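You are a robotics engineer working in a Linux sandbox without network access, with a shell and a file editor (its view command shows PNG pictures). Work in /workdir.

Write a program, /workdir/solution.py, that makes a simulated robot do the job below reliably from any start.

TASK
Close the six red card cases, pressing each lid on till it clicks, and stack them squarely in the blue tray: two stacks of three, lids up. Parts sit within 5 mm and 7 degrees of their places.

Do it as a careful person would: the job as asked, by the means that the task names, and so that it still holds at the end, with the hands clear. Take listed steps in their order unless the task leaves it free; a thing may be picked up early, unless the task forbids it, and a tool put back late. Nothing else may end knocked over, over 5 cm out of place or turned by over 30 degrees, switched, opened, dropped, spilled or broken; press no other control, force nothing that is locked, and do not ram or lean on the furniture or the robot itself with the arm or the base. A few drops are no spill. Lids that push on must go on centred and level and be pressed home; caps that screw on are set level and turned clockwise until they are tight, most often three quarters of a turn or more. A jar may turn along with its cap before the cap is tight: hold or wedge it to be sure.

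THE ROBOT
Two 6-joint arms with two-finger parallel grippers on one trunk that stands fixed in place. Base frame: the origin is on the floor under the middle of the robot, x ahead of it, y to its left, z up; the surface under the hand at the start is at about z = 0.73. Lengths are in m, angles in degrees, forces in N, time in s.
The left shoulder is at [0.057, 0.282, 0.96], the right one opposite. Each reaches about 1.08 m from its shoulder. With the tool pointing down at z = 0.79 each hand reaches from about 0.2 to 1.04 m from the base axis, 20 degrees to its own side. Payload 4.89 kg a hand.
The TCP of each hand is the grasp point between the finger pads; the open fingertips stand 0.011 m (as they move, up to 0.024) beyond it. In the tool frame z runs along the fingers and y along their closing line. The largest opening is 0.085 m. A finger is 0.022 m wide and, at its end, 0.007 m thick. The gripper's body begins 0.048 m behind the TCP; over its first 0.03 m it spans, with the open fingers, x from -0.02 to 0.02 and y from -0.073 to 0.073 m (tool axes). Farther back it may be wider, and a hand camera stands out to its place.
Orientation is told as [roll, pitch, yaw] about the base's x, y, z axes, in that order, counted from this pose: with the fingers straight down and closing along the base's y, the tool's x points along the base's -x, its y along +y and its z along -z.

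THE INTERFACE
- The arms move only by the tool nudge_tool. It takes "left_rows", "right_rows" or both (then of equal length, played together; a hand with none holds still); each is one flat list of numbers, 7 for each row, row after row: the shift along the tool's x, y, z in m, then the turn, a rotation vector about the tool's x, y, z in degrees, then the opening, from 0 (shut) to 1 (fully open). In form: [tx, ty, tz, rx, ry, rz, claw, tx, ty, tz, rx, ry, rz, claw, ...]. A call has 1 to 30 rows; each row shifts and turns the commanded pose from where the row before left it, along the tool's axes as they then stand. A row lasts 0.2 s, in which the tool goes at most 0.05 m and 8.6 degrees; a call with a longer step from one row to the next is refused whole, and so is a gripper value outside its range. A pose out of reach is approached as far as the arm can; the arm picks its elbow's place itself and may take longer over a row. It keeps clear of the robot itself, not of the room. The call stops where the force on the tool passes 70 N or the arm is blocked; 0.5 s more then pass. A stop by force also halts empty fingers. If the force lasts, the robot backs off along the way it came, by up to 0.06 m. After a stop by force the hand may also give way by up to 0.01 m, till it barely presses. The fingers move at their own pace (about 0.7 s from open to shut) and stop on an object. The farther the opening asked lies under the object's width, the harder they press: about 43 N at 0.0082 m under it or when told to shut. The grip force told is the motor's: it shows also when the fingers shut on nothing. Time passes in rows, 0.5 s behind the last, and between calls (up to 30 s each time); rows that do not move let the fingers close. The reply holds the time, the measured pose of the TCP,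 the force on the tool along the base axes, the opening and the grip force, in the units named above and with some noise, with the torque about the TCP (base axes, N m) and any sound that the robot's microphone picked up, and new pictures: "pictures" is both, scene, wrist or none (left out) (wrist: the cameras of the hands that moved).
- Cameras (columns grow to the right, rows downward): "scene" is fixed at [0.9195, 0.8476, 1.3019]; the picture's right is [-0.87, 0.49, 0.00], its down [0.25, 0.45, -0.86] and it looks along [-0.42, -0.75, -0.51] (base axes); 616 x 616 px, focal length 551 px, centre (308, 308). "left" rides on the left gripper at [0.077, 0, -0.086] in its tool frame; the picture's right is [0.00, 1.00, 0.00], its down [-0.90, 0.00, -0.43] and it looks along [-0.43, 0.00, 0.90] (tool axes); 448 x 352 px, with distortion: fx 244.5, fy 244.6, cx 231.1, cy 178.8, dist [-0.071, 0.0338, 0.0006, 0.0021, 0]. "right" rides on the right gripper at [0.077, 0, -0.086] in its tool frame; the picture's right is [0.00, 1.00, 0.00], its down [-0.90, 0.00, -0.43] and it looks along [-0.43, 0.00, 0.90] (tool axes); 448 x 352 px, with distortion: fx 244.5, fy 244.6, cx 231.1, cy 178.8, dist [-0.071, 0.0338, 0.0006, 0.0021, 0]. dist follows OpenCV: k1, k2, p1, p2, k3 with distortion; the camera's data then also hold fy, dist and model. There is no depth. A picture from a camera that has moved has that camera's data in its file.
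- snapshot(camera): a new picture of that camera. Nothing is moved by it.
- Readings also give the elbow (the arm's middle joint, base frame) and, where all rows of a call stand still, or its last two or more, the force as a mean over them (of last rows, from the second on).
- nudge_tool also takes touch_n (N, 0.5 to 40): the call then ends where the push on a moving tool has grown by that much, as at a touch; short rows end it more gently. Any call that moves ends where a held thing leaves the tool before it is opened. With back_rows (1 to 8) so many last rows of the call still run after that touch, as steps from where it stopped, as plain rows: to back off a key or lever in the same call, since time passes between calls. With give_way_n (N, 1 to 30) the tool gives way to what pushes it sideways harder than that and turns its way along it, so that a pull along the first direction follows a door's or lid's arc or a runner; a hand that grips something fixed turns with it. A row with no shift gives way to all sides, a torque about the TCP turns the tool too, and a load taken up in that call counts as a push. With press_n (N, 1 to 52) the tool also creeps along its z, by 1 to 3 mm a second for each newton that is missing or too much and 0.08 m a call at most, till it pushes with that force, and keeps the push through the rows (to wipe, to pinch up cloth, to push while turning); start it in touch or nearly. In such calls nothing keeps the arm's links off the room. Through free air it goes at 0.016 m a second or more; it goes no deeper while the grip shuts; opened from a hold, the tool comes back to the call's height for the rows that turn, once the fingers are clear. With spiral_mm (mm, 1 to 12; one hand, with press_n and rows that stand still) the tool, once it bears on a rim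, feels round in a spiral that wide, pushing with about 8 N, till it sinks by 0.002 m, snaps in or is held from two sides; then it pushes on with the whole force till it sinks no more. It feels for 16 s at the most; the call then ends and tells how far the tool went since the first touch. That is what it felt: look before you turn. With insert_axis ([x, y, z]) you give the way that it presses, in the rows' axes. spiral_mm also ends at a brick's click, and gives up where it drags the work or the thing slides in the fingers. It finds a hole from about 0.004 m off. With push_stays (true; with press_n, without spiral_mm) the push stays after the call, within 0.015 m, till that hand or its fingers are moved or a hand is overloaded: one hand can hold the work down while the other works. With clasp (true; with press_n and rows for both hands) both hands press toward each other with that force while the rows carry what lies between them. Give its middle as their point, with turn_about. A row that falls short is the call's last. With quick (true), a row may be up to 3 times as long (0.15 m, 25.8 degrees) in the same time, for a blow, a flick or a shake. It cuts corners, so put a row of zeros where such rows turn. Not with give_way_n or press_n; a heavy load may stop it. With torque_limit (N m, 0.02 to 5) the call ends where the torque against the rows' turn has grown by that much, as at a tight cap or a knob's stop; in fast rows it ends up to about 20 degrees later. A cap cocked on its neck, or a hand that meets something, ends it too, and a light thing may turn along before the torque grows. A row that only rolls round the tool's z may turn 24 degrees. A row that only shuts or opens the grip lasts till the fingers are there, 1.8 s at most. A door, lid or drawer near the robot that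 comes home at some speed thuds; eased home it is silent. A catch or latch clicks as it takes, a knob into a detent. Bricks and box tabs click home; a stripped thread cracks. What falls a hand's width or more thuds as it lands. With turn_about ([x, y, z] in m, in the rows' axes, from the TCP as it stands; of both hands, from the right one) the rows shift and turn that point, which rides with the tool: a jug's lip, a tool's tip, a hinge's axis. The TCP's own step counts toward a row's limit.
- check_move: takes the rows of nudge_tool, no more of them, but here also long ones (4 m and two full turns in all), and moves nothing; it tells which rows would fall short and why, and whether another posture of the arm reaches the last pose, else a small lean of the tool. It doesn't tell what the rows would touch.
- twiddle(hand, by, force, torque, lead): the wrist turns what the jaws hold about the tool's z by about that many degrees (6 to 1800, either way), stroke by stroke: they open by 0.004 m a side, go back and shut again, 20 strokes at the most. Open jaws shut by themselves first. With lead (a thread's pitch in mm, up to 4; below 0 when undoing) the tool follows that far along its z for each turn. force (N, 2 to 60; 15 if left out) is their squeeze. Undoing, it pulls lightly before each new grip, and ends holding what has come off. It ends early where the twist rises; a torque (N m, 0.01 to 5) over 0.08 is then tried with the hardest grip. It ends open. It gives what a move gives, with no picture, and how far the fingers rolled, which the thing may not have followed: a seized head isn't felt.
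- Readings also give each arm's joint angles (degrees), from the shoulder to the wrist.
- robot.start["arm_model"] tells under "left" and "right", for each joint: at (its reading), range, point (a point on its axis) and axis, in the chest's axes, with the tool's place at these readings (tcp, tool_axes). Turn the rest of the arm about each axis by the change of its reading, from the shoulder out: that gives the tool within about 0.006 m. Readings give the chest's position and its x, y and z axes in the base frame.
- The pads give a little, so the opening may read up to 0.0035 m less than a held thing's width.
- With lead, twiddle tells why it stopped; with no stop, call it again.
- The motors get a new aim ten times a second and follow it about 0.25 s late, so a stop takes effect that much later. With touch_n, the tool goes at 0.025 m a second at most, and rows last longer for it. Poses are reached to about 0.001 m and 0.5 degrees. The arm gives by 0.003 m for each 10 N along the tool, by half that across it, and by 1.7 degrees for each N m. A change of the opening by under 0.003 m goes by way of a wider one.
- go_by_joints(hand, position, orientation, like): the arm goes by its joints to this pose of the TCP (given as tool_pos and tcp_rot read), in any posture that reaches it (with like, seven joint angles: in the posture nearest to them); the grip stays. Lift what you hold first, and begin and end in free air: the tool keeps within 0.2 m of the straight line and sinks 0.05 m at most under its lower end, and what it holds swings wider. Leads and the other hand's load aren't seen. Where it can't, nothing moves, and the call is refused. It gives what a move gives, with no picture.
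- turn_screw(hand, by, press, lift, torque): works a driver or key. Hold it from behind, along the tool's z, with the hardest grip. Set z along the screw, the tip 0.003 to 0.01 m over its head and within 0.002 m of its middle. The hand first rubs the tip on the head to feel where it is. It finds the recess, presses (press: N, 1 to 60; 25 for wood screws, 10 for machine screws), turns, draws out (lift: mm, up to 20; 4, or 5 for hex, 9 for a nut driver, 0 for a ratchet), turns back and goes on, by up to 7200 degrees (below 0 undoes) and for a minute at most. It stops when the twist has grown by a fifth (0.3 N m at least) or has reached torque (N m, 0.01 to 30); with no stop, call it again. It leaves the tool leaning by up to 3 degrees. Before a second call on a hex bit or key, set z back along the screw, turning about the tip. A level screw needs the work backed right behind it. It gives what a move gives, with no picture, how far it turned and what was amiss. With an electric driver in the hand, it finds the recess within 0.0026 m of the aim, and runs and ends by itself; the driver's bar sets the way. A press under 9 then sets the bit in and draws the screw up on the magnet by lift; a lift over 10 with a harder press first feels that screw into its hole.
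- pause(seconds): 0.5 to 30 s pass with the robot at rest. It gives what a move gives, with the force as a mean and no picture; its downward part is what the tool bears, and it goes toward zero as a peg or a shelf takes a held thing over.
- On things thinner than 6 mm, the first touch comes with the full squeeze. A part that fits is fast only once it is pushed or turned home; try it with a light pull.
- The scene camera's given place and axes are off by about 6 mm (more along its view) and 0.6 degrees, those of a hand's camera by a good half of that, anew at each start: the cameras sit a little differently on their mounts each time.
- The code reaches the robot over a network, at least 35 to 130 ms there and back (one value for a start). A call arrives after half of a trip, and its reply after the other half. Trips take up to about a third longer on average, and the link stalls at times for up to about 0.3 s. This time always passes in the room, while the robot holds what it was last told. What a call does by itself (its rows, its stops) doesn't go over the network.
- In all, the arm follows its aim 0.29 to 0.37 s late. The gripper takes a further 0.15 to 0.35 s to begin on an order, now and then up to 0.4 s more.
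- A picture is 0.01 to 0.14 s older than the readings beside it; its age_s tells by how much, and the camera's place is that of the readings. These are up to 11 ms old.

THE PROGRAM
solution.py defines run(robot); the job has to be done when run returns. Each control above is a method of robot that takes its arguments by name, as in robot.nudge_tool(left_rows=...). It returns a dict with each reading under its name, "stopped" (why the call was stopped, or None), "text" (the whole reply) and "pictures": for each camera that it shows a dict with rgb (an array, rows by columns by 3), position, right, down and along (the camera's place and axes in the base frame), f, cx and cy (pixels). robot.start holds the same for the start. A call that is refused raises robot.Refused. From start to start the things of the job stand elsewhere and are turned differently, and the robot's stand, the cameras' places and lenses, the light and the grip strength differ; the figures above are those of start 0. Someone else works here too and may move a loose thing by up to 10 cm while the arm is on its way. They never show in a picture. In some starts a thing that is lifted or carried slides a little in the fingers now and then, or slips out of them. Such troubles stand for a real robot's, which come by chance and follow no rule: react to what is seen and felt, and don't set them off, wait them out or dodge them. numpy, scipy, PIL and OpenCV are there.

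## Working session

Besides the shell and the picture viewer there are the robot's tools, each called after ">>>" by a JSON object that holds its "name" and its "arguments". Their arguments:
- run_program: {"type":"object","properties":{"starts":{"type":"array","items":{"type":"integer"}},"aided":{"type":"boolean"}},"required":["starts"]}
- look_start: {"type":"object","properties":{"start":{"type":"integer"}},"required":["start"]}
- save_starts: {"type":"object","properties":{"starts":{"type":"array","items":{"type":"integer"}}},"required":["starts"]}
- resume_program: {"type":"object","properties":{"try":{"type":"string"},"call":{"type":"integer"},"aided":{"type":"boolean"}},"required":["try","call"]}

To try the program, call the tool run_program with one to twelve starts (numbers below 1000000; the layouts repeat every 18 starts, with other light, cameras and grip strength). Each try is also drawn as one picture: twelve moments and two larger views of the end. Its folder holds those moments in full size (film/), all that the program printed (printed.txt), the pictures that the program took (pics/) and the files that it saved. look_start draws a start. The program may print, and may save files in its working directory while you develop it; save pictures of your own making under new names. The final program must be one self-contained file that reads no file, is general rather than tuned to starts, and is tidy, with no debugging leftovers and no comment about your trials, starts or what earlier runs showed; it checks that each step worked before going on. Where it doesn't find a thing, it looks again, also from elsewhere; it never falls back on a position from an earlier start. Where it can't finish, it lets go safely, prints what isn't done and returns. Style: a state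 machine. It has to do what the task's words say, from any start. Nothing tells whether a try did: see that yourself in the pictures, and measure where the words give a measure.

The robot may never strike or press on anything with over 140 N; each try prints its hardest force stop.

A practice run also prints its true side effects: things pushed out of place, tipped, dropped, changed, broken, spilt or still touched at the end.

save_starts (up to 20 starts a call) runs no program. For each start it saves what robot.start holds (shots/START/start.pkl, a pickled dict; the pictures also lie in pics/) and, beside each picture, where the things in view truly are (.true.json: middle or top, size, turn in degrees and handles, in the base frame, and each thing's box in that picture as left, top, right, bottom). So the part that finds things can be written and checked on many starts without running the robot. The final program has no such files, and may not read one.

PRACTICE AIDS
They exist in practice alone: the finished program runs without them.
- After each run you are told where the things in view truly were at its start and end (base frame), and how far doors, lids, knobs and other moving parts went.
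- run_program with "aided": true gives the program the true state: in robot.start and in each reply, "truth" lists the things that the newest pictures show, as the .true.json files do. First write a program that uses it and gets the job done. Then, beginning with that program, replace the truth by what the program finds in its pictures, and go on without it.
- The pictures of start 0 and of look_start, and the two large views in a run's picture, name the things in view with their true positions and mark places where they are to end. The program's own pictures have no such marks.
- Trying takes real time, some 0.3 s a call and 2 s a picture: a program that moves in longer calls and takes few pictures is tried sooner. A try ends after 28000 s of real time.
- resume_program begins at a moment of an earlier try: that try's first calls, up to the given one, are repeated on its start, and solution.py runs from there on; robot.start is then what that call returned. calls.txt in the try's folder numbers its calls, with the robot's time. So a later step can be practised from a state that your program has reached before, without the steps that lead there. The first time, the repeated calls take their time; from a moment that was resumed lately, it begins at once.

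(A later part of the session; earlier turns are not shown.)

```bash
cd /workdir && wc -l src/*.py && cat src/a_head.py src/b_geom.py src/c_arm.py
```

```text
   15 src/a_head.py
   70 src/b_geom.py
  176 src/c_arm.py
  124 src/d_things.py
  339 src/e_vision.py
  292 src/f_plan.py
  492 src/g_job.py
 1508 total
"""Closes six card cases and stacks them in the tray, two stacks of three.

The job is a state machine (see Job).  Lengths are in m, angles in degrees.  A pose is a
4 x 4 matrix in the base frame.
"""
import copy
import itertools
import math
from dataclasses import dataclass
from enum import Enum, auto

import cv2
import numpy as np
from scipy.optimize import linear_sum_assignment, linprog
from scipy.spatial.transform import Rotation
# ---------------------------------------------------------------------------- geometry

DOWN = np.diag([-1.0, 1.0, -1.0, 1.0])      # a tool that points straight down, yaw 0


def shift(x=0.0, y=0.0, z=0.0):
    pose = np.eye(4)
    pose[:3, 3] = x, y, z
    return pose


def turn(axis, degrees):
    i, j = {"x": (1, 2), "y": (2, 0), "z": (0, 1)}[axis]
    c, s = math.cos(math.radians(degrees)), math.sin(math.radians(degrees))
    pose = np.eye(4)
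    pose[i, i], pose[i, j], pose[j, i], pose[j, j] = c, -s, s, c
    return pose


def spin(vector):
    """The turn by a rotation vector given in radians."""
    pose = np.eye(4)
    pose[:3, :3] = cv2.Rodrigues(np.asarray(vector, float))[0]
    return pose


def inverse(pose):
    result = np.eye(4)
    result[:3, :3] = pose[:3, :3].T
    result[:3, 3] = -pose[:3, :3].T @ pose[:3, 3]
    return result


def apply(pose, points):
    return np.asarray(points, float) @ pose[:3, :3].T + pose[:3, 3]


def rotvec(pose):
    return Rotation.from_matrix(pose[:3, :3]).as_rotvec()


def raised(pose, height):
    return shift(z=height) @ pose


def flat_pose(x, y, z, yaw):
    return shift(x, y, z) @ turn("z", yaw)


def yaw_of(pose):
    return math.degrees(math.atan2(pose[1, 0], pose[0, 0]))


def tilt_of(pose):
    return math.degrees(math.acos(min(1.0, abs(pose[2, 2]))))


def wrap(angle, period=360.0):
    return (angle + period / 2) % period - period / 2


def apart(a, b):
    """The level distance between two poses."""
    return math.hypot(a[0, 3] - b[0, 3], a[1, 3] - b[1, 3])


def cross(a, b):
    return np.array([a[1] * b[2] - a[2] * b[1], a[2] * b[0] - a[0] * b[2], a[0] * b[1] - a[1] * b[0]])


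# -------------------------------------------------------------------------------- arms

ROW_SHIFT, ROW_TURN = 0.045, 8.3    # the longest row that is sent
MAX_OPENING = 0.085
MIN_ELBOW = 10.0                    # a straighter arm is out of reach
MIN_WRIST = 12.0                    # nearer to its stretched pose the wrist would whirl
LOWEST_WRIST = 0.85                 # any lower, the forearm would come near the table


class Arm:
    """One arm: its kinematics, the pose it was last sent to and its camera's true mount."""

    def __init__(self, name, start):
        model = start["arm_model"][name]
        point, axis = np.array(model["point"]), np.array(model["axis"])

        def in_plane(link):
            return np.linalg.norm(link - axis[1] * (link @ axis[1]))

        self.name = name
        self.side = 1 if name == "left" else -1
        self.root = point[0] + start["chest position"]
        self.upper, self.fore = in_plane(point[3] - point[1]), in_plane(point[4] - point[3])
        self.offset = abs((point[5] - point[0]) @ axis[1])
        self.wrist = abs((point[6] - point[5]) @ axis[5])
        self.hand = abs((np.array(model["tcp"]) - point[5]) @ axis[6])
        self.low, self.high = (np.delete(model["range"], 2, axis=0) + [4.0, -4.0]).T
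        self.low[2] = MIN_ELBOW
        self.low[4], self.high[4] = MIN_WRIST, 180.0 - MIN_WRIST
        self.mount = np.eye(4)
        self.claw = 1.0
        self.read(start)
        self.aim = self.pose

    def read(self, reply):
        roll, pitch, yaw = reply[self.name + "_tcp_rot"]
        self.pose = (shift(*reply[self.name + "_tool_pos"])
                     @ turn("z", yaw) @ turn("y", pitch) @ turn("x", roll) @ DOWN)
        self.force = np.array(reply[self.name + "_force"])
        self.torque = np.array(reply[self.name + "_wrist_torque"])
        self.opening = reply[self.name + "_opening"]

    def joints(self, pose):
        """The joint angles for a tool pose with the elbow up, or None if it is out of reach."""
        tool_x, tool_z = pose[:3, 0], pose[:3, 2]
        centre = pose[:3, 3] - self.hand * tool_z - self.root
        radius = math.hypot(centre[0], centre[1])
        if radius < 2 * self.offset:
            return None
        heading = math.atan2(centre[1], centre[0]) + self.side * math.asin(self.offset / radius)
        ahead = np.array([math.cos(heading), math.sin(heading), 0.0])
        normal = np.array([-ahead[1], ahead[0], 0.0])
        link = cross(tool_z, normal)
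        link /= max(math.sqrt(link @ link), 1e-9)
        end = centre - self.wrist * link
        out, up = end @ ahead, end[2]
        bend = (out ** 2 + up ** 2 - self.upper ** 2 - self.fore ** 2) / (2 * self.upper * self.fore)
        if abs(bend) > 1 or self.root[2] + min(up, centre[2]) < LOWEST_WRIST:
            return None
        elbow = math.acos(bend)
        shoulder = (math.atan2(out, up)
                    - math.atan2(self.fore * math.sin(elbow), self.upper + self.fore * bend))
        angles = np.degrees([
            -self.side * heading, shoulder, elbow,
            shoulder + elbow - math.atan2(-link[2], link @ ahead),
            math.acos(np.clip(-self.side * tool_z @ normal, -1, 1)),
            -self.side * math.atan2(cross(tool_x, link) @ tool_z, -link @ tool_x)])
        return angles if np.all((angles >= self.low) & (angles <= self.high)) else None

    def forward(self, angles):
        base, shoulder, elbow, pitch, swing, roll = angles
        return (shift(*self.root) @ turn("z", -self.side * base) @ shift(y=-self.side * self.offset)
                @ turn("y", shoulder) @ shift(z=self.upper) @ turn("y", elbow) @ shift(z=self.fore)
                @ turn("y", -pitch) @ shift(x=self.wrist) @ turn("x", self.side * (swing - 90))
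                @ DOWN @ turn("z", -self.side * roll) @ shift(z=self.hand))

    def follows(self, poses):
        """Whether the arm gets through these poses without a jump of a joint."""
        before = None
        for pose in poses:
            angles = self.joints(pose)
            if angles is None or (before is not None and np.abs(angles - before).max() > 45):
                return False
            before = angles
        return True

    def line(self, start, goal, step=ROW_SHIFT):
        """Poses, a row apart, from start to goal: straight if the arm can, else by its joints."""
        change = goal @ inverse(start)
        way = goal[:3, 3] - start[:3, 3]
        twist = math.degrees(math.atan2(change[1, 0] - change[0, 1], change[0, 0] + change[1, 1]))
        lean = rotvec(turn("z", -twist) @ change)
        for yaw in (twist, twist - math.copysign(360, twist)):
            angle = math.hypot(yaw, math.degrees(np.linalg.norm(lean)))
            count = max(1, math.ceil(np.linalg.norm(way) / step), math.ceil(angle / ROW_TURN))
            poses = []
            for share in np.arange(1, count + 1) / count:
                pose = turn("z", yaw * share) @ spin(lean * share) @ start
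                pose[:3, 3] = start[:3, 3] + way * share
                poses.append(pose)
            if count == 1 or self.follows(poses) or (start is self.aim and self.joints(start) is None):
                return poses
        return self.arc(start, goal)

    def arc(self, start, goal):
        first, last = self.joints(start), self.joints(goal)
        if first is None or last is None:
            return None
        count = math.ceil(np.abs(last - first).sum() / ROW_TURN
                          + np.linalg.norm(goal[:3, 3] - start[:3, 3]) / ROW_SHIFT)
        poses = [self.forward(first + (last - first) * i / count) for i in range(1, count)] + [goal]
        lowest = min(start[2, 3], goal[2, 3])
        return [raised(pose, max(0.0, lowest - pose[2, 3])) for pose in poses]

    def route(self, *stops, step=ROW_SHIFT):
        """The poses from the present aim through the stops, or None if there is no way."""
        poses = []
        for start, goal in zip((self.aim,) + stops, stops):
            leg = self.line(start, goal, step)
            if leg is None:
                return None
            poses += leg
        return poses


class Robot:
    """Sends paths to the arms and keeps their readings."""

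    def __init__(self, link):
        self.link = link
        self.arms = [Arm(name, link.start) for name in ("left", "right")]
        self.reply = link.start
        self.clicks = 0

    def other(self, arm):
        return self.arms[arm is self.arms[0]]

    def play(self, paths, rest=1, **options):
        """Plays {arm: poses} together, then some still rows.  True if nothing stopped it."""
        count = max(len(poses) for poses in paths.values()) + rest
        paths = {arm: poses + poses[-1:] * (count - len(poses)) for arm, poses in paths.items()}
        for first in range(0, count, 30):
            rows = {}
            for arm, poses in paths.items():
                numbers = rows[arm.name + "_rows"] = []
                for pose in poses[first:first + 30]:
                    step = inverse(arm.aim) @ pose
                    numbers += [*step[:3, 3], *np.degrees(rotvec(step)), arm.claw]
                    arm.aim = pose
            rows = {key: [round(float(v), 7) for v in numbers] for key, numbers in rows.items()}
            self.reply = self.link.nudge_tool(**rows, **options)
            self.clicks += sum(line.startswith("heard") and "snap" in line
                               for line in self.reply["text"].splitlines())
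            for arm in self.arms:
                arm.read(self.reply)
            for arm in paths:
                self.track(arm)
            if self.reply["stopped"]:
                return False
        return True

    def track(self, arm):
        """Draws the remembered aim toward the measured pose, so that errors do not add up."""
        error = inverse(arm.aim) @ arm.pose
        if self.reply["stopped"]:
            arm.aim = arm.pose
        elif np.linalg.norm(arm.force) < 2.5:
            gain = 1.0 if np.linalg.norm(error[:3, 3]) > 0.003 else 0.75
            arm.aim = arm.aim @ shift(*error[:3, 3] * gain) @ spin(rotvec(error) * gain ** 2)

    def touched(self):
        return "as much as was asked" in (self.reply["stopped"] or "")

    def lost(self, arm):
        stopped = self.reply["stopped"] or ""
        return f"{arm.name} hand" in stopped and "left the tool" in stopped
```

```bash
cd /workdir && cat src/d_things.py src/e_vision.py
```

```text
# ------------------------------------------------------------------------------ things

TABLE_Z, BOARD_Z = 0.730, 0.742
BOARD_HALF = np.array([0.44, 0.17])
POCKETS = (-0.058, 0.058)           # along the tray
POCKET_FLOOR = 0.0057
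HALF = np.array([0.0625, 0.040])    # half the length and width of a base, a lid or a case
HEIGHT, CASE_HEIGHT = 0.022, 0.025
DIVIDER = 0.0375                    # from a base's middle to the wall across it
CASES, STACK_HEIGHT = 6, 3


@dataclass(frozen=True, eq=False)
class Kind:
    """A sort of thing.  Its outline is a pile of rectangles, each given as (inset, height).

    A pile that begins above 0 tells that the thing's foot does not show."""
    name: str
    colour: str
    half: np.ndarray
    profile: tuple

    @property
    def height(self):
        return self.profile[-1][1]


BASE = Kind("base", "red", HALF, ((0.0, 0.0), (0.0, 0.002), (0.0032, HEIGHT)))
LID = Kind("lid", "red", HALF, ((0.0003, 0.0), (0.0003, 0.0185), (0.0036, HEIGHT)))
UPTURNED = Kind("upturned lid", "red", HALF, ((0.0036, 0.0), (0.0005, 0.0035), (0.0006, HEIGHT)))
CASE = Kind("case", "red", HALF, ((0.0, 0.0), (0.0003, 0.0215), (0.0036, CASE_HEIGHT)))
STACKED = Kind("stacked case", "red", HALF, CASE.profile[1:])
TRAY = Kind("tray", "blue", np.array([0.106, 0.0705]), ((0.0003, 0.0), (0.0003, 0.014)))
RAIL = Kind("rail", "wood", np.array([BOARD_HALF[0], 0.004]), ((0.0, 0.02), (0.0, 0.024)))
BOARD = Kind("board", "grey", BOARD_HALF, ((0.0, 0.0), (0.0, BOARD_Z - TABLE_Z)))


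def lattice(xs, ys, zs):
    return np.array(list(itertools.product(xs, ys, zs)))


@dataclass(eq=False)
class Thing:
    """The pose is that of the middle of the underside, with x along the length and z up."""
    kind: Kind
    pose: np.ndarray

    def corners(self):
        x, y = self.kind.half
        return apply(self.pose, lattice((-x, x), (-y, y), (0, self.kind.height)))

    def top_at(self, points):
        """The height of the thing's top at each point's place, and the table's beside it."""
        local, up = apply(inverse(self.pose), points), self.pose[2, :3]
        rise = (self.kind.height - local[:, 2]) / up[2]
        over = np.all(np.abs(local[:, :2] + rise[:, None] * up[:2]) < self.kind.half, axis=1)
        return np.where(over, points[:, 2] + rise, TABLE_Z)

    @property
    def lies_flat(self):
        return tilt_of(self.pose) < 0.5 and abs(self.pose[2, 3] - BOARD_Z) < 0.002


class World:
    """Where everything is believed to be."""

    def __init__(self, tray, rail):
        if apply(inverse(rail.pose), tray.pose[:3, 3])[1] > 0:
            rail.pose = rail.pose @ turn("z", 180)      # its y points away from the board
        self.tray, self.rail = tray, rail
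        self.parts = []
        self.stacks = ([], [])

    @property
    def board(self):
        return self.rail.pose @ shift(y=RAIL.half[1] - BOARD_HALF[1])

    @property
    def stacked(self):
        return self.stacks[0] + self.stacks[1]

    def of(self, *kinds):
        return [part for part in self.parts if part.kind in kinds]

    def place(self, pocket, level):
        """Where the case at this level of this pocket's stack belongs."""
        return self.tray.pose @ flat_pose(POCKETS[pocket], 0, POCKET_FLOOR + level * CASE_HEIGHT, 90)

    def overhang(self, points):
        """How far each point is outside the board."""
        return np.max(np.abs(apply(inverse(self.board), points)[..., :2]) - BOARD_HALF, axis=-1)

    @property
    def furniture(self):
        return [Thing(BOARD, raised(self.board, -BOARD.height)), self.rail, self.tray, *self.stacked]

    def rest(self, pose, under=(), lean=(0, 0)):
        """The pose of a part that has come to rest there, its weight at lean from its middle."""
        flat = flat_pose(*pose[:2, 3], 0, yaw_of(pose))
        foot = lattice(np.linspace(-HALF[0], HALF[0], 41), np.linspace(-HALF[1], HALF[1], 27), [1.0])
        heights = np.max([thing.top_at(apply(flat, foot)) for thing in (*self.furniture, *under)], axis=0)
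        along, across, height = linprog([*lean, 1], A_ub=-foot, b_ub=-heights, bounds=(None, None)).x
        return flat @ shift(z=height) @ spin(np.arctan([across, -along, 0]))

    def blocked(self, points, margin, but=None):
        """For each point, whether it is in or under something."""
        result = points[..., 2] < TABLE_Z + margin
        for thing in (*self.furniture, *self.parts):
            if thing is not but:
                local = apply(inverse(thing.pose), points)
                result |= ((np.abs(local[..., 0]) < thing.kind.half[0] + margin)
                           & (np.abs(local[..., 1]) < thing.kind.half[1] + margin)
                           & (local[..., 2] < thing.kind.height + margin))
        return result

    def free_spots(self, but=None):
        """Poses on the board where a part would lie with room for the fingers beside it."""
        board = self.board
        spots = np.array([board @ flat_pose(*spot[:2], 0, spot[2]) for spot in lattice(
            np.arange(-0.38, 0.39, 0.02), np.arange(-0.12, 0.111, 0.0115 * 2), (0, 45, 90, 135))])
        room = lattice(np.linspace(-0.072, 0.072, 9), np.linspace(-0.05, 0.05, 7), [0.01])
        points = np.einsum("sij,pj->spi", spots[:, :3, :3], room) + spots[:, None, :3, 3]
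        return spots[~self.blocked(points, 0.002, but).any(axis=1) & (self.overhang(points).max(axis=1) < 0.012)]

# ------------------------------------------------------------------------------ vision

# Where the open fingers and the gripper's body may be in a hand camera's picture.
GRIPPER = np.array([(0, 352), (0, 290), (70, 258), (110, 206), (168, 206), (168, 268), (140, 334),
                    (325, 334), (300, 268), (300, 206), (356, 206), (400, 262), (448, 280), (448, 352)])
SIDES = tuple(itertools.product((0, 1), (-1, 1)))      # of a rectangle: the axis it crosses, and where
SIDE_POINTS = 40


def balanced(rgb):
    """The picture without its colour cast, judged by what is nearly grey in it."""
    pixels = rgb[::4, ::4].reshape(-1, 3)
    red, green, blue = pixels.T
    grey = pixels[(np.abs(1.955 * green - red - blue) < 0.09 * green) & (np.abs(red - blue) < 0.38 * green)
                  & (green > 60) & (pixels.max(axis=1) < 235)]
    if len(grey) < 100:
        return rgb
    return np.float32(rgb / np.median(grey / grey.mean(axis=1, keepdims=True), axis=0))


class Picture:
    """A hand camera's picture, rid of its distortion and split into the colours that matter."""

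    def __init__(self, shot, arm):
        self.arm = arm
        self.lens = np.array([[shot["f"], 0, shot["cx"] - 0.5],
                              [0, shot.get("fy", shot["f"]), shot["cy"] - 0.5], [0, 0, 1]])
        u, _, v = np.linalg.svd(np.column_stack([shot["right"], shot["down"], shot["along"]]))
        self.given = shift(*shot["position"])
        self.given[:3, :3] = u @ v
        rgb = cv2.undistort(np.asarray(shot["rgb"], np.float32), self.lens, np.asarray(shot.get("dist", [0.0] * 5)))
        self.clear = np.zeros(rgb.shape[:2], np.float32)
        self.clear[3:-3, 3:-3] = 1
        cv2.fillPoly(self.clear, [GRIPPER], 0)
        self.rgb = balanced(cv2.GaussianBlur(rgb, (0, 0), 0.6))
        self.glare = np.float32(rgb[..., 0] > 245)
        red, green, blue = cv2.split(self.rgb)
        redness = red - np.maximum(green, blue) - 2.5 * np.maximum(green - blue - 2, 0)
        self.mask = {"red": np.float32(redness > 8 + 0.02 * red),
                     "blue": np.float32((blue - red > 6 + 0.14 * blue) & (blue > green)),
                     "wood": np.float32((red - blue > 6 + 0.14 * red) & (red > green)
                                        & (green - blue > 0.4 * (red - blue)))}

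    @property
    def pose(self):
        return self.given @ self.arm.mount

    def project(self, points):
        local = apply(inverse(self.pose), points) @ self.lens.T
        return local[..., :2] / np.maximum(local[..., 2:], 1e-3)

    @staticmethod
    def sample(layer, pixels):
        flat = np.float32(pixels).reshape(-1, pixels.shape[-2], 2)
        values = cv2.remap(layer, flat, None, cv2.INTER_LINEAR)
        return values.reshape(pixels.shape[:-1] + layer.shape[2:])

    def without(self, things):
        """The picture with the places that these things cover marked as saying nothing."""
        picture = copy.copy(self)
        picture.clear = self.clear.copy()
        for thing in things:
            if apply(inverse(self.pose), thing.corners())[:, 2].min() > 0.01:
                hull = cv2.convexHull(np.int32(self.project(thing.corners())))
                cv2.fillConvexPoly(picture.clear, hull, 0)
                cv2.polylines(picture.clear, [hull], True, 0, 3)
        return picture

    def outline(self, thing):
        """Points on the thing's silhouette, in its own frame, the way it runs there, and their sides."""
        eye = apply(inverse(thing.pose), self.pose[:3, 3])
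        inset, height = np.array(thing.kind.profile).T
        points, runs, sides = [], [], []
        for index, (axis, sign) in enumerate(SIDES):
            out = thing.kind.half[axis] - inset
            if height[0] > 0 and sign * eye[axis] > out[0]:
                continue
            edge = np.argmax((out - sign * eye[axis]) / np.maximum(eye[2] - height, 1e-3))
            reach = max(thing.kind.half[1 - axis] - 0.009, 0.001)
            side = np.zeros((SIDE_POINTS, 3))
            side[:, axis], side[:, 2] = sign * out[edge], height[edge]
            side[:, 1 - axis] = np.linspace(-reach, reach, SIDE_POINTS)
            points.append(side)
            runs.append(np.tile(np.eye(3)[1 - axis] * sign * (1 - 2 * axis), (SIDE_POINTS, 1)))
            sides += [index] * SIDE_POINTS
        return np.vstack(points), np.vstack(runs), np.array(sides)

    def edges(self, thing, reach):
        """Looks for the thing's silhouette within reach of where its pose puts it."""
        points, runs, sides = self.outline(thing)
        pixels = self.project(apply(thing.pose, points))
        along = self.project(apply(thing.pose, points + 0.001 * runs)) - pixels
        normals = along[:, ::-1] * [-1, 1] / np.maximum(np.linalg.norm(along, axis=1), 1e-9)[:, None]
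        scale = self.lens[0, 0] / np.linalg.norm(thing.pose[:3, 3] - self.pose[:3, 3])
        count = int(2 * max(2.5, reach * scale))

        def across(layer, steps):
            return self.sample(layer, pixels[:, None] + steps[..., None] * normals[:, None])

        # The nearest border of the thing's colour ...
        steps = np.arange(-count - 2, count + 6) / 2
        inside = across(self.mask[thing.kind.colour], steps[None]) > 0.5
        border = inside[:, :-7] & inside[:, 2:-5] & ~inside[:, 3:-4] & ~inside[:, 7:]
        nearness = border / (1 + np.abs(steps[2:-5] - 0.5))
        bordered = border.any(axis=1)
        # ... and the steepest change of colour beside it.
        steps = steps[2 + nearness.argmax(axis=1), None] + np.arange(-7, 6) / 2
        colours = across(self.rgb, steps)
        colours = 3 * colours - 2 * colours.mean(axis=2, keepdims=True)
        contrast = np.linalg.norm(colours - colours[:, -1:], axis=2)
        drop = contrast[:, :-2] - contrast[:, 2:]
        before, middle, after = drop[:, :-2], drop[:, 1:-1], drop[:, 2:]
        peaks = middle * ((middle >= before) & (middle >= after)) * np.exp(-(np.arange(-4, 5) / 3.5) ** 2)
        best = np.arange(len(points)), peaks.argmax(axis=1)
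        bend = np.minimum((before - 2 * middle + after)[best], -1e-6)
        offset = steps[:, 2:-2][best] + (before - after)[best] / bend / 4
        # A bright fringe beyond the border is a gleaming edge, whose place cannot be told.
        light = across(self.rgb[..., 0], offset[:, None] + [-1.5, 0.75, 1.5, 2.25, 3, 4.5, 6])
        around = np.maximum(light[:, 0], light[:, 4:].min(axis=1))
        gleam = bordered & (light[:, 1:4].max(axis=1) > 1.08 * around + 4) & (thing.kind.colour == "red")
        visible = across(self.clear, steps[:, [0, -1]]).min(axis=1) > 0.9
        found = bordered & (peaks[best] > 2) & visible & ~gleam
        places = np.sum(pixels * normals, axis=1) + offset
        return Edges(self, thing, points[found], normals[found], places[found], sides[found],
                     np.bincount(sides[visible], minlength=len(SIDES)),
                     np.bincount(sides[visible & gleam], minlength=len(SIDES)), scale)


@dataclass
class Edges:
    """Silhouette points found in one picture: each fixes one pixel coordinate along its normal."""
    picture: Picture
    thing: Thing
    points: np.ndarray
    normals: np.ndarray
    places: np.ndarray
    sides: np.ndarray
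    visible: np.ndarray     # for each side, how many points were in view
    gleaming: np.ndarray    # and how many of these were passed over
    scale: float            # pixels per m

    def misfit(self):
        """The misses in pixels, and how they change with the thing's pose and the camera's mount."""
        relative = inverse(self.picture.pose) @ self.thing.pose
        local = apply(relative, self.points)
        pixels = self.picture.project(apply(self.thing.pose, self.points))
        across = self.normals * np.diag(self.picture.lens)[:2] / local[:, 2:]
        slope = np.column_stack([across, -np.sum(across * local[:, :2], axis=1) / local[:, 2]])
        own = slope @ relative[:3, :3]
        return (np.sum(pixels * self.normals, axis=1) - self.places,
                np.hstack([own, np.cross(self.points, own)]), -np.hstack([slope, np.cross(local, slope)]))


def spread(level, vertical, tilt, yaw):
    """How far a pose may be off, as the six standard deviations of its shift and turn."""
    return np.array([level, level, vertical, *np.radians([tilt, tilt, yaw])])


def on_the_level(level, yaw):
    """The spread of a thing that keeps its height and tilt."""
    return spread(level, 0.0001, 0.02, yaw)


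def difference(pose, prior):
    error = inverse(prior) @ pose
    return np.concatenate([error[:3, 3], rotvec(error)])


def changed(pose, step):
    return pose @ shift(*step[:3]) @ spin(step[3:])


def fit(things, pictures, spreads, reaches, arms=()):
    """Moves the things (and the arms' camera mounts) till their silhouettes match the pictures."""
    priors = [thing.pose for thing in things] + [np.eye(4)] * len(arms)
    weights = np.concatenate(list(spreads) + [spread(0.003, 0.004, 0.4, 0.4)] * len(arms)) ** -2.0
    slot = {owner: np.arange(6) + 6 * i for i, owner in enumerate([*things, *arms])}
    for reach in reaches:
        found = [picture.edges(thing, reach) for thing in things for picture in pictures]
        found = [edges for edges in found if len(edges.points) >= 8]
        for softness in (reach * 500 + 0.5, reach * 200 + 0.5, 0.7):
            poses = [thing.pose for thing in things] + [arm.mount for arm in arms]
            matrix = np.diag(weights)
            vector = weights * np.concatenate([difference(*pair) for pair in zip(poses, priors)])
            for edges in found:
                miss, slopes, by_mount = edges.misfit()
                index = slot[edges.thing]
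                if edges.picture.arm in arms:
                    slopes, index = np.hstack([slopes, by_mount]), np.concatenate([index, slot[edges.picture.arm]])
                weighted = slopes.T / (1 + (miss / softness) ** 2) / 2.0 ** 2
                matrix[np.ix_(index, index)] += weighted @ slopes
                vector[index] += weighted @ miss
            steps = -np.linalg.solve(matrix, vector)
            for thing in things:
                thing.pose = changed(thing.pose, steps[slot[thing]])
            for arm in arms:
                arm.mount = changed(arm.mount, steps[slot[arm]])


def tally(thing, pictures, slack):
    """For each side of the thing, the silhouette points that match and those that are in view."""
    hits, visible = np.zeros((2, len(SIDES)))
    for picture in pictures:
        edges = picture.edges(thing, max(slack, 0.003))
        near = np.abs(edges.misfit()[0]) < max(1.3, slack * edges.scale)
        hits += np.bincount(edges.sides[near], minlength=len(SIDES)) + edges.gleaming
        visible += edges.visible
    return hits, visible


def match(thing, pictures, slack=0.001):
    """The share of the thing's visible silhouette that the pictures bear out."""
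    hits, visible = tally(thing, pictures, slack)
    return hits.sum() / max(SIDE_POINTS, visible.sum())


def belied(thing, pictures):
    """Whether the thing's ends, or its sides, are in view but not where its pose puts them."""
    hits, visible = (counts.reshape(2, 2).sum(axis=1) + 12 for counts in tally(thing, pictures, 0.005))
    return np.any(hits < 0.55 * visible)


def lay(part, pictures, world, under=()):
    """Fits a loose part as it rests on the furniture and on the parts under it.

    One whose middle is near an edge may lie flat or be tipped over it."""
    options = []
    for lean in ((0, 0), (-0.007, 0), (0.007, 0), (0, -0.007), (0, 0.007)):
        start = world.rest(part.pose, under, lean)
        if not any(np.allclose(start, other, atol=0.01) for other, _ in options):
            option = Thing(part.kind, start)
            for reach in (0.008, 0.005, 0.003):
                fit([option], pictures, [on_the_level(0.008, 6)], [reach])
                option.pose = world.rest(option.pose, under, lean)
            options.append((start, option))
    part.pose = max((option for _, option in options),
                    key=lambda option: match(option, pictures) + 0.05 * option.lies_flat).pose


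def openness(part, pictures):
    """How much darker the part's inner walls look than its floor: about 0 for one with a top."""
    shades, weights = [0.0], [1e-6]
    for picture, (axis, sign) in itertools.product(pictures, SIDES):
        eye = apply(inverse(part.pose), picture.pose[:3, 3])
        wall = sign * (HALF[axis] - 0.004)
        slope = sign * (wall - eye[axis]) / (eye[2] - HEIGHT)
        if not 0.1 < slope < 1.3:
            continue
        points = np.zeros((2, 12, 3))
        points[..., 1 - axis] = np.linspace(-0.023, 0.023, 12)
        points[..., axis] = [[wall], [wall - sign * 0.0055]]
        points[..., 2] = [[0.012], [0.002]]
        pixels = picture.project(apply(part.pose, points))
        visible = picture.sample(picture.clear, pixels).min(axis=0) > 0.9
        light = np.log(picture.sample(picture.rgb, pixels).mean(axis=2) + 3)
        if visible.sum() > 5:
            shades.append(np.median((light[1] - light[0])[visible]))
            weights.append(min(slope, 0.6) ** 2 / (eye @ eye))
    return np.average(shades, weights=weights)


def division(part, pictures, place):
    """How sharp a line a wall across an open part would draw on its floor at this place."""
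    lines, weights = [0.0], [1e-6]
    for picture in pictures:
        eye = apply(inverse(part.pose), picture.pose[:3, 3])
        pixel = np.linalg.norm(eye) / picture.lens[0, 0]
        inner = HALF - 0.0065 - 2 * pixel
        near, far, top = (rim + (rim - eye[:2]) * HEIGHT / (eye[2] - HEIGHT) for rim in (-inner, inner, place))
        low, high = np.maximum(-inner, near), np.minimum(inner, far)    # the floor that is in view
        margin = 0.003 + 3 * pixel
        xs = np.arange(max(low[0], min(place, top[0]) - margin), min(high[0], max(place, top[0]) + margin), pixel / 2)
        if high[1] - low[1] < 0.02 or len(xs) < 9 or not any(xs[4] < x < xs[-4] for x in (place, top[0])):
            continue
        floor = lattice(xs, np.linspace(low[1], high[1], 15), [0.001]).reshape(-1, 15, 3)
        pixels = picture.project(apply(part.pose, floor))
        visible = picture.sample(picture.clear, pixels).min(axis=0) > 0.9
        if visible.sum() > 7:
            light = np.log(picture.sample(picture.rgb, pixels).mean(axis=2) + 8)[:, visible]
            lines.append(np.abs(np.median(light[:-8] - 2 * light[4:-4] + light[8:], axis=1)).max())
            weights.append(pixel ** -2)
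    return np.average(lines, weights=weights)


def classify(part, pictures):
    """A base has a wall across it; an upturned lid is open but has none."""
    if openness(part, pictures) < 0.36:
        return LID
    return BASE if max(division(part, pictures, place) for place in (-DIVIDER, DIVIDER)) > 0.2 else UPTURNED


def find_rectangles(pictures, kind, centre, limit):
    """Lays the pictures on the board and picks out up to limit rectangles of this kind's colour."""
    cell = 0.004
    xs, ys = (np.arange(-0.6, 0.6, cell) + middle for middle in centre)
    grid = np.dstack([*np.meshgrid(xs, ys), np.full((len(ys), len(xs)), BOARD_Z + kind.height * 0.6)])
    colour, seen = np.zeros(grid.shape[:2]), np.zeros(grid.shape[:2])
    for picture in pictures:
        pixels = picture.project(grid)
        sight = grid - picture.pose[:3, 3]
        weight = picture.sample(picture.clear, pixels) * (sight[..., 2] ** 2 / np.sum(sight ** 2, axis=2)) ** 2
        mask = filled(picture.mask[kind.colour])
        hidden = np.maximum(picture.glare, picture.mask["red"]) * (1 - mask)
        weight *= 1 - picture.sample(hidden, pixels)
        colour += weight * picture.sample(mask, pixels)
        seen += weight
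    evidence = np.float32(np.clip((3 * colour - 1.3 * seen) / (seen + 0.02), -1, 1))
    cells = int(np.linalg.norm(kind.half + 0.012) / cell)
    dx, dy = np.meshgrid(*[np.arange(-cells, cells + 1) * cell] * 2)
    yaws = np.arange(0, 180, 0.32 / kind.half[0])
    scores = np.zeros((len(yaws), *evidence.shape), np.float32)
    for score, yaw in zip(scores, np.radians(yaws)):
        beyond = np.maximum(np.abs(dx * np.cos(yaw) + dy * np.sin(yaw)) - kind.half[0],
                            np.abs(dy * np.cos(yaw) - dx * np.sin(yaw)) - kind.half[1])
        inside, ring = beyond < 0, (beyond > 0.003) & (beyond < 0.012)
        stencil = np.float32(0.7 * inside / inside.sum() - 0.3 * ring / ring.sum())
        score[:] = cv2.filter2D(evidence, -1, stencil, borderType=cv2.BORDER_CONSTANT)
    things = []
    while len(things) < limit and scores.max() > (0.45 if kind.colour == "red" else 0.3):
        which, row, column = np.unravel_index(scores.argmax(), scores.shape)
        things.append(Thing(kind, flat_pose(xs[column], ys[row], BOARD_Z, yaws[which])))
        local = np.abs(apply(inverse(things[-1].pose), grid)[..., :2])
        scores[:, np.all(local < kind.half + 0.6 * kind.half[1], axis=2)] = -1
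    return things


def find_one(pictures, kind, centre):
    """The tray or the rail, or None if the pictures do not show it."""
    candidates = find_rectangles(pictures, kind, centre, 3)
    for thing in candidates:
        fit([thing], pictures, [on_the_level(0.02, 6)], (0.015, 0.008, 0.005))
    return next((thing for thing in candidates if match(thing, pictures, 0.004) > 0.4), None)


def filled(mask):
    """The mask with the holes that glare leaves in it closed."""
    contours, _ = cv2.findContours(np.uint8(mask), cv2.RETR_EXTERNAL, cv2.CHAIN_APPROX_SIMPLE)
    return cv2.drawContours(mask.copy(), contours, -1, 1, cv2.FILLED)
```

```bash
cd /workdir && cat src/f_plan.py
```

```text
# ---------------------------------------------------------------------------- planning

HOVER = 0.047                       # how far above its grasp a hand waits and looks
LID_ON = CASE_HEIGHT - HEIGHT       # a closed lid's underside above its base's
TURN_OVER = shift(z=HEIGHT) @ turn("y", 180)
# The way of a lid's leading corner onto its base: how far outside the base's corner, how high,
# and whether the lid is tilted.  The lid hooks the corner, draws it a little to square the base,
# comes level over the other walls and goes back to the middle.
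HOOKING = ((0.0035, 0.027, True), (0.0035, 0.017, True), (-0.003, 0.017, True),
           (-0.004, 0.016, False), (0.0009, 0.015, False))


class State(Enum):
    FIND_BOARD = auto()
    SURVEY = auto()
    PLAN = auto()
    SLIDE = auto()
    PICK = auto()
    HAND_OVER = auto()
    CLOSE = auto()
    MOVE = auto()
    STACK = auto()
    RECOVER = auto()
    FINISH = auto()


def tip_depth(opening):
    """How far the fingertips stand beyond the TCP."""
    return 0.0235 - 0.0125 * (opening / MAX_OPENING) ** 3


def both(*values):
    return [sign * value for value in values for sign in (-1, 1)]


def gripper_points(opening=MAX_OPENING, width=MAX_OPENING):
    """Points on the gripper and its camera, in the tool's frame, as it shuts from opening to width."""
    tip, inner = tip_depth(width), opening / 2
    return np.vstack([
        lattice((-0.011, 0, 0.011), both(inner, inner + 0.0063), np.linspace(tip - 0.036, tip, 5)),
        lattice((-0.0085, 0.0085), both(inner + 0.011, inner + 0.0153), np.linspace(tip - 0.0075, tip - 0.03, 4)),
        lattice((-0.014, 0.014), both(inner + 0.024), [-0.031]),
        lattice((-0.02, 0.02), np.linspace(-0.073, 0.073, 7), (-0.045, -0.07)),
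        lattice((-0.042, 0.042), (-0.042, 0, 0.042), (-0.093, -0.13, -0.17)),
        lattice([0.062], (-0.016, 0.016), [-0.093]), lattice([0.091], (-0.016, 0.016), [-0.079]),
        lattice([0.101], (-0.016, 0.016), [-0.1])])


@dataclass(eq=False)
class Grasp:
    pose: np.ndarray        # of the tool, in the part's frame
    opening: float          # of the fingers on their way there
    width: float            # of what they close on
    cost: float

    def __post_init__(self):
        self.points = gripper_points(self.opening, self.width)


def make_grasp(spot, tilt, lowest, width, cost):
    """A grasp at this spot of a part, leaning by tilt, with the fingertips this far above its foot."""
    lean = math.radians(abs(tilt))
    height = lowest + tip_depth(width) * math.cos(lean) + 0.011 * math.sin(lean)
    return Grasp(spot @ shift(z=height) @ turn("y", tilt) @ DOWN, min(MAX_OPENING, width + 0.016), width, cost)


def span_grasps(lowest, offsets, tilts):
    """Grasps across a part's width."""
    return [make_grasp(turn("z", end) @ shift(offset), tilt, lowest, 2 * HALF[1],
                       abs(tilt) / 15 + (tilt < -20) + abs(offset) / 0.02)
            for end, offset, tilt in itertools.product((0, 180), offsets, tilts)]


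def wall_grasps():
    """Grasps on one wall of an open part."""
    return [make_grasp(turn("z", side) @ shift(HALF[side % 180 // 90] - 0.0028) @ turn("z", way), tilt, 0.007, 0.002,
                       8 + abs(tilt) / 15)
            for side, way, tilt in itertools.product((0, 90, 180, 270), (-90, 90), (0, 25, 45))]


def sliding_grasps(way):
    """The open fingers astride a part's top edges, high enough to pass over the rail.

    One of them is to draw the part this way along its y; the hand may lean the same way."""
    return [Grasp(turn("z", 90 + 90 * way) @ shift(0, MAX_OPENING / 2, lowest) @ turn("x", lean)
                  @ shift(0, -MAX_OPENING / 2, tip_depth(MAX_OPENING)) @ turn("z", end) @ DOWN,
                  MAX_OPENING, MAX_OPENING, lean / 3)
            for end, (lean, lowest) in itertools.product((0, 180), ((0, 0.0182), (4, 0.0173), (8, 0.0165)))]


OFFSETS, TILTS = (0, -0.02, 0.02, -0.038, 0.038), (0, -15, 15, -28, 28, 42)
LEVEL_GRASPS = span_grasps(0.007, [0], [0])
GIVING_GRASPS = span_grasps(0.003, [0.038], (42, 32))
STACKING_GRASPS = span_grasps(0.0125, OFFSETS[:3], TILTS[:5])
MOVING_GRASPS = span_grasps(0.0065, OFFSETS, TILTS)
WALL_GRASPS = wall_grasps()
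SLIDING_GRASPS = {way: sliding_grasps(way) for way in (-1, 1)}


def drawn(part, grasp, distance):
    """The tool's pose once a finger has drawn the part this far along its y."""
    gap = MAX_OPENING / 2 - HALF[1] + (0.0032 if part.kind is BASE else 0.0005)
    return part.pose @ shift(y=distance + math.copysign(gap, distance)) @ grasp.pose


@dataclass
class Errand:
    """Which arm takes which part how, and the state that deals with the part then."""
    cost: float
    arm: Arm
    part: Thing
    grasp: Grasp
    then: State
    goal: object = None


def cheapest(options):
    return min(options, key=lambda option: option[0], default=None)


def effort(arm, start, goal):
    """About how many seconds a move takes."""
    first, last = arm.joints(start), arm.joints(goal)
    swing = 0.0 if first is None else np.abs(last - first).max()
    return swing / 90 + apart(start, goal) / 0.2 + max(0.0, 40 - last[2]) / 15


def view_pose(arm, target, distance, heading, least_lean=0):
    """A tool pose whose camera has the target in the free upper half of its picture."""
    outward = np.asarray(target[:2]) - arm.root[:2]
    axis = np.array([outward[1], -outward[0], 0]) / np.linalg.norm(outward)
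    for lean in range(least_lean, 56, 6):
        pose = (shift(*target) @ spin(math.radians(lean) * axis) @ turn("z", heading) @ shift(z=distance)
                @ DOWN @ turn("y", 11) @ shift(-0.077, 0, 0.086))
        angles = arm.joints(pose)
        if angles is not None and angles[2] > 25:
            return pose
    return None


class Planner:
    """Chooses what to do next from what the arms can reach and the fingers have room for."""

    def __init__(self, robot, world):
        self.robot, self.world = robot, world
        self.failures = []      # errands that went wrong cost more the next time
        self.chance = np.random.default_rng(0)

    def fits(self, arm, tool, grasp, but, elbow=15):
        for pose in (tool, raised(tool, HOVER + 0.02)):
            angles = arm.joints(pose)
            if angles is None or angles[2] < elbow:
                return False
        return not self.world.blocked(apply(tool, grasp.points), 0.0015, but).any()

    def pickups(self, part, grasps, but=None):
        """The ways to take a part: (cost, arm, grasp, tool pose)."""
        for arm, grasp in itertools.product(self.robot.arms, grasps):
            tool = part.pose @ grasp.pose
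            if self.fits(arm, tool, grasp, but or part):
                failed = sum(1 + 3 * (errand.arm is arm) + 3 * (errand.grasp is grasp)
                             for errand in self.failures if apart(errand.part.pose, part.pose) < 0.02)
                yield grasp.cost + effort(arm, arm.aim, tool) / 2 + failed, arm, grasp, tool

    def is_seat(self, base):
        """Whether a base lies firmly enough to have a lid pressed on."""
        return base.lies_flat and self.world.overhang(base.corners()).max() < 0.014

    def seats(self, arm, grasp, start):
        """The bases that this arm can put its lid on: (cost, base, the lid's turn on it)."""
        for base, end in itertools.product(filter(self.is_seat, self.world.of(BASE)), (0, 180)):
            tool = base.pose @ flat_pose(0, 0, LID_ON, end) @ grasp.pose
            if self.fits(arm, tool, grasp, base, elbow=25):
                yield effort(arm, start, tool) - 6 * arm.side * base.pose[1, 3], base, end

    def hookings(self, arm, grasp, seat):
        """For each corner of a base at this pose, the tool's way to hook the lid on; the nearest first."""
        nearest = np.where(apply(inverse(seat), arm.root)[:2] < 0, -1, 1)
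        ways = []
        for signs in nearest * [(1, 1), (-1, -1), (-1, 1), (1, -1)]:
            tilt = turn("y", 4 * signs[0]) @ turn("x", -6.5 * signs[1])
            ways.append([seat @ shift(*signs * (HALF + outside), height) @ (tilt if tilted else np.eye(4))
                         @ shift(*-signs * HALF) @ grasp.pose for outside, height, tilted in HOOKING])
        return [way for way in ways if arm.follows(way)]

    def pockets(self, arm, grasp, start):
        """The pockets that this arm can put its case in: (cost, pocket, the case's turn in it)."""
        heights = [len(stack) for stack in self.world.stacks]
        for pocket, end in itertools.product((0, 1), (0, 180)):
            tool = self.world.place(pocket, heights[pocket]) @ turn("z", end) @ grasp.pose
            if heights[pocket] == min(heights) < STACK_HEIGHT and self.fits(arm, tool, grasp, None):
                yield effort(arm, start, tool), pocket, end

    def landings(self, arm, grasp, start, spots, but=None):
        """Those of the spots where this arm can set its part down: (cost, the part's pose)."""
        for spot, end in itertools.product(spots, (0, 180)):
            pose = spot @ turn("z", end)
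            if self.fits(arm, pose @ grasp.pose, grasp, but):
                yield effort(arm, start, pose @ grasp.pose), pose

    def meeting(self, giver, grasp):
        """Where an upturned lid can change hands: (cost, the giver's pose, the taker's grasp)."""
        taker, options = self.robot.other(giver), []
        middle = self.world.board[:2, 3]
        for back, heading, roll, taking in itertools.product((0.04, 0.1, 0.16), range(-45, 46, 15),
                                                             (55, 65, 75), LEVEL_GRASPS):
            giving = (flat_pose(middle[0] - back, middle[1] + 0.02 * giver.side, 0.9, heading - 90 * giver.side)
                      @ turn("y", -roll) @ DOWN)
            tool = giving @ inverse(grasp.pose) @ TURN_OVER @ taking.pose
            angles = [giver.joints(giving), taker.joints(tool), taker.joints(tool @ shift(z=-0.09))]
            if all(q is not None and q[2] > 25 and abs(q[5]) < 160 for q in angles):
                strain = max(abs(q[4] - 90) for q in angles) + max(tilt_of(giving), tilt_of(tool))
                options.append((strain / 10 + back * 20 + (tool[2, 0] < 0), giving, taking))
        return cheapest(options)

    def closing_errands(self):
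        for lid in self.world.of(LID):
            for cost, arm, grasp, tool in self.pickups(lid, LEVEL_GRASPS):
                if seat := cheapest(self.seats(arm, grasp, tool)):
                    yield Errand(cost + seat[0], arm, lid, grasp, State.CLOSE)
        for lid in self.world.of(UPTURNED):
            for cost, arm, grasp, _ in self.pickups(lid, GIVING_GRASPS):
                taker = self.robot.other(arm)
                if any(self.seats(taker, LEVEL_GRASPS[0], taker.aim)) or any(
                        self.landings(taker, LEVEL_GRASPS[0], taker.aim, self.world.free_spots(lid), lid)):
                    yield Errand(cost - 20, arm, lid, grasp, State.HAND_OVER)

    def stacking_errands(self):
        for case in self.world.of(CASE):
            for cost, arm, grasp, tool in self.pickups(case, STACKING_GRASPS):
                if pocket := cheapest(self.pockets(arm, grasp, tool)):
                    yield Errand(cost + pocket[0], arm, case, grasp, State.STACK)

    def served(self, part, pose):
        """How many arms could do this part's next step if it lay at this pose."""
        if part.kind is BASE and not self.is_seat(Thing(BASE, pose)):
            return 0
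        grasps = GIVING_GRASPS if part.kind is UPTURNED else LEVEL_GRASPS
        return sum(any(self.fits(arm, pose @ grasp.pose, grasp, part, elbow=30) for grasp in grasps)
                   for arm in self.robot.arms)

    def sliding_errands(self, waiting):
        """Draws a part that the fingers have no room for a little way to where they have."""
        for part in waiting:
            if not part.lies_flat or self.served(part, part.pose):
                continue
            stuck = not any(self.pickups(part, MOVING_GRASPS))
            body = lattice(np.linspace(-HALF[0], HALF[0], 9), both(HALF[1]), [0.005])
            for way, grasps in SLIDING_GRASPS.items():
                goals = {distance: Thing(part.kind, part.pose @ shift(y=distance)) for distance in itertools.takewhile(
                    lambda distance: not self.world.blocked(apply(part.pose, body + [0, distance, 0]), 0.003, part).any(),
                    way * np.arange(0.003, 0.03, 0.0015))}
                good = [distance for distance, goal in goals.items() if self.served(part, goal.pose)]
                if stuck and not good:
                    good = [distance for distance, goal in goals.items() if any(self.pickups(goal, MOVING_GRASPS, part))]
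                for cost, arm, grasp, _ in self.pickups(part, grasps if good else []):
                    distance = good[min(len(good) // 2, 5)]
                    if self.fits(arm, drawn(part, grasp, distance), grasp, part):
                        yield Errand(cost - 30, arm, part, grasp, State.SLIDE, distance)

    def moving_errands(self, waiting):
        """Brings a waiting part to where more arms can serve it, else makes room by another."""
        for part in self.world.parts:
            grasps = MOVING_GRASPS + (WALL_GRASPS if part.kind in (BASE, UPTURNED) else [])
            pickups = sorted(self.pickups(part, grasps), key=lambda pickup: pickup[0])
            spots = self.world.free_spots(part)
            spots = [spot for spot in spots[self.chance.permutation(len(spots))] if apart(spot, part.pose) > 0.03]
            if part in waiting:
                now = self.served(part, part.pose)
                ranked = [(self.served(part, spot), spot) for spot in spots[:150]]
                choices = [(30 * now - 10 * count, [spot for value, spot in ranked if value == count])
                           for count in (2, 1) if count > now]
            else:
                choices = []
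            crowding = min((apart(part.pose, other.pose) for other in waiting if other is not part), default=1)
            choices.append((100 + 100 * crowding + self.chance.uniform(0, 20), spots[:20]))
            for (extra, goals), arm in itertools.product(choices, self.robot.arms):
                for cost, _, grasp, tool in [pickup for pickup in pickups if pickup[1] is arm][:6]:
                    if landing := cheapest(self.landings(arm, grasp, tool, goals[:40], part)):
                        yield Errand(extra + cost + landing[0], arm, part, grasp, State.MOVE, landing[1])
                        break

    def next_errand(self):
        """All cases are closed before the first is stacked."""
        waiting = self.world.of(BASE, LID, UPTURNED)
        direct = self.closing_errands() if waiting else self.stacking_errands()
        waiting = waiting or self.world.of(CASE)
        for errands in (itertools.chain(direct, self.sliding_errands(waiting)), self.moving_errands(waiting)):
            if errand := min(errands, key=lambda errand: errand.cost, default=None):
                return errand
        return None
```

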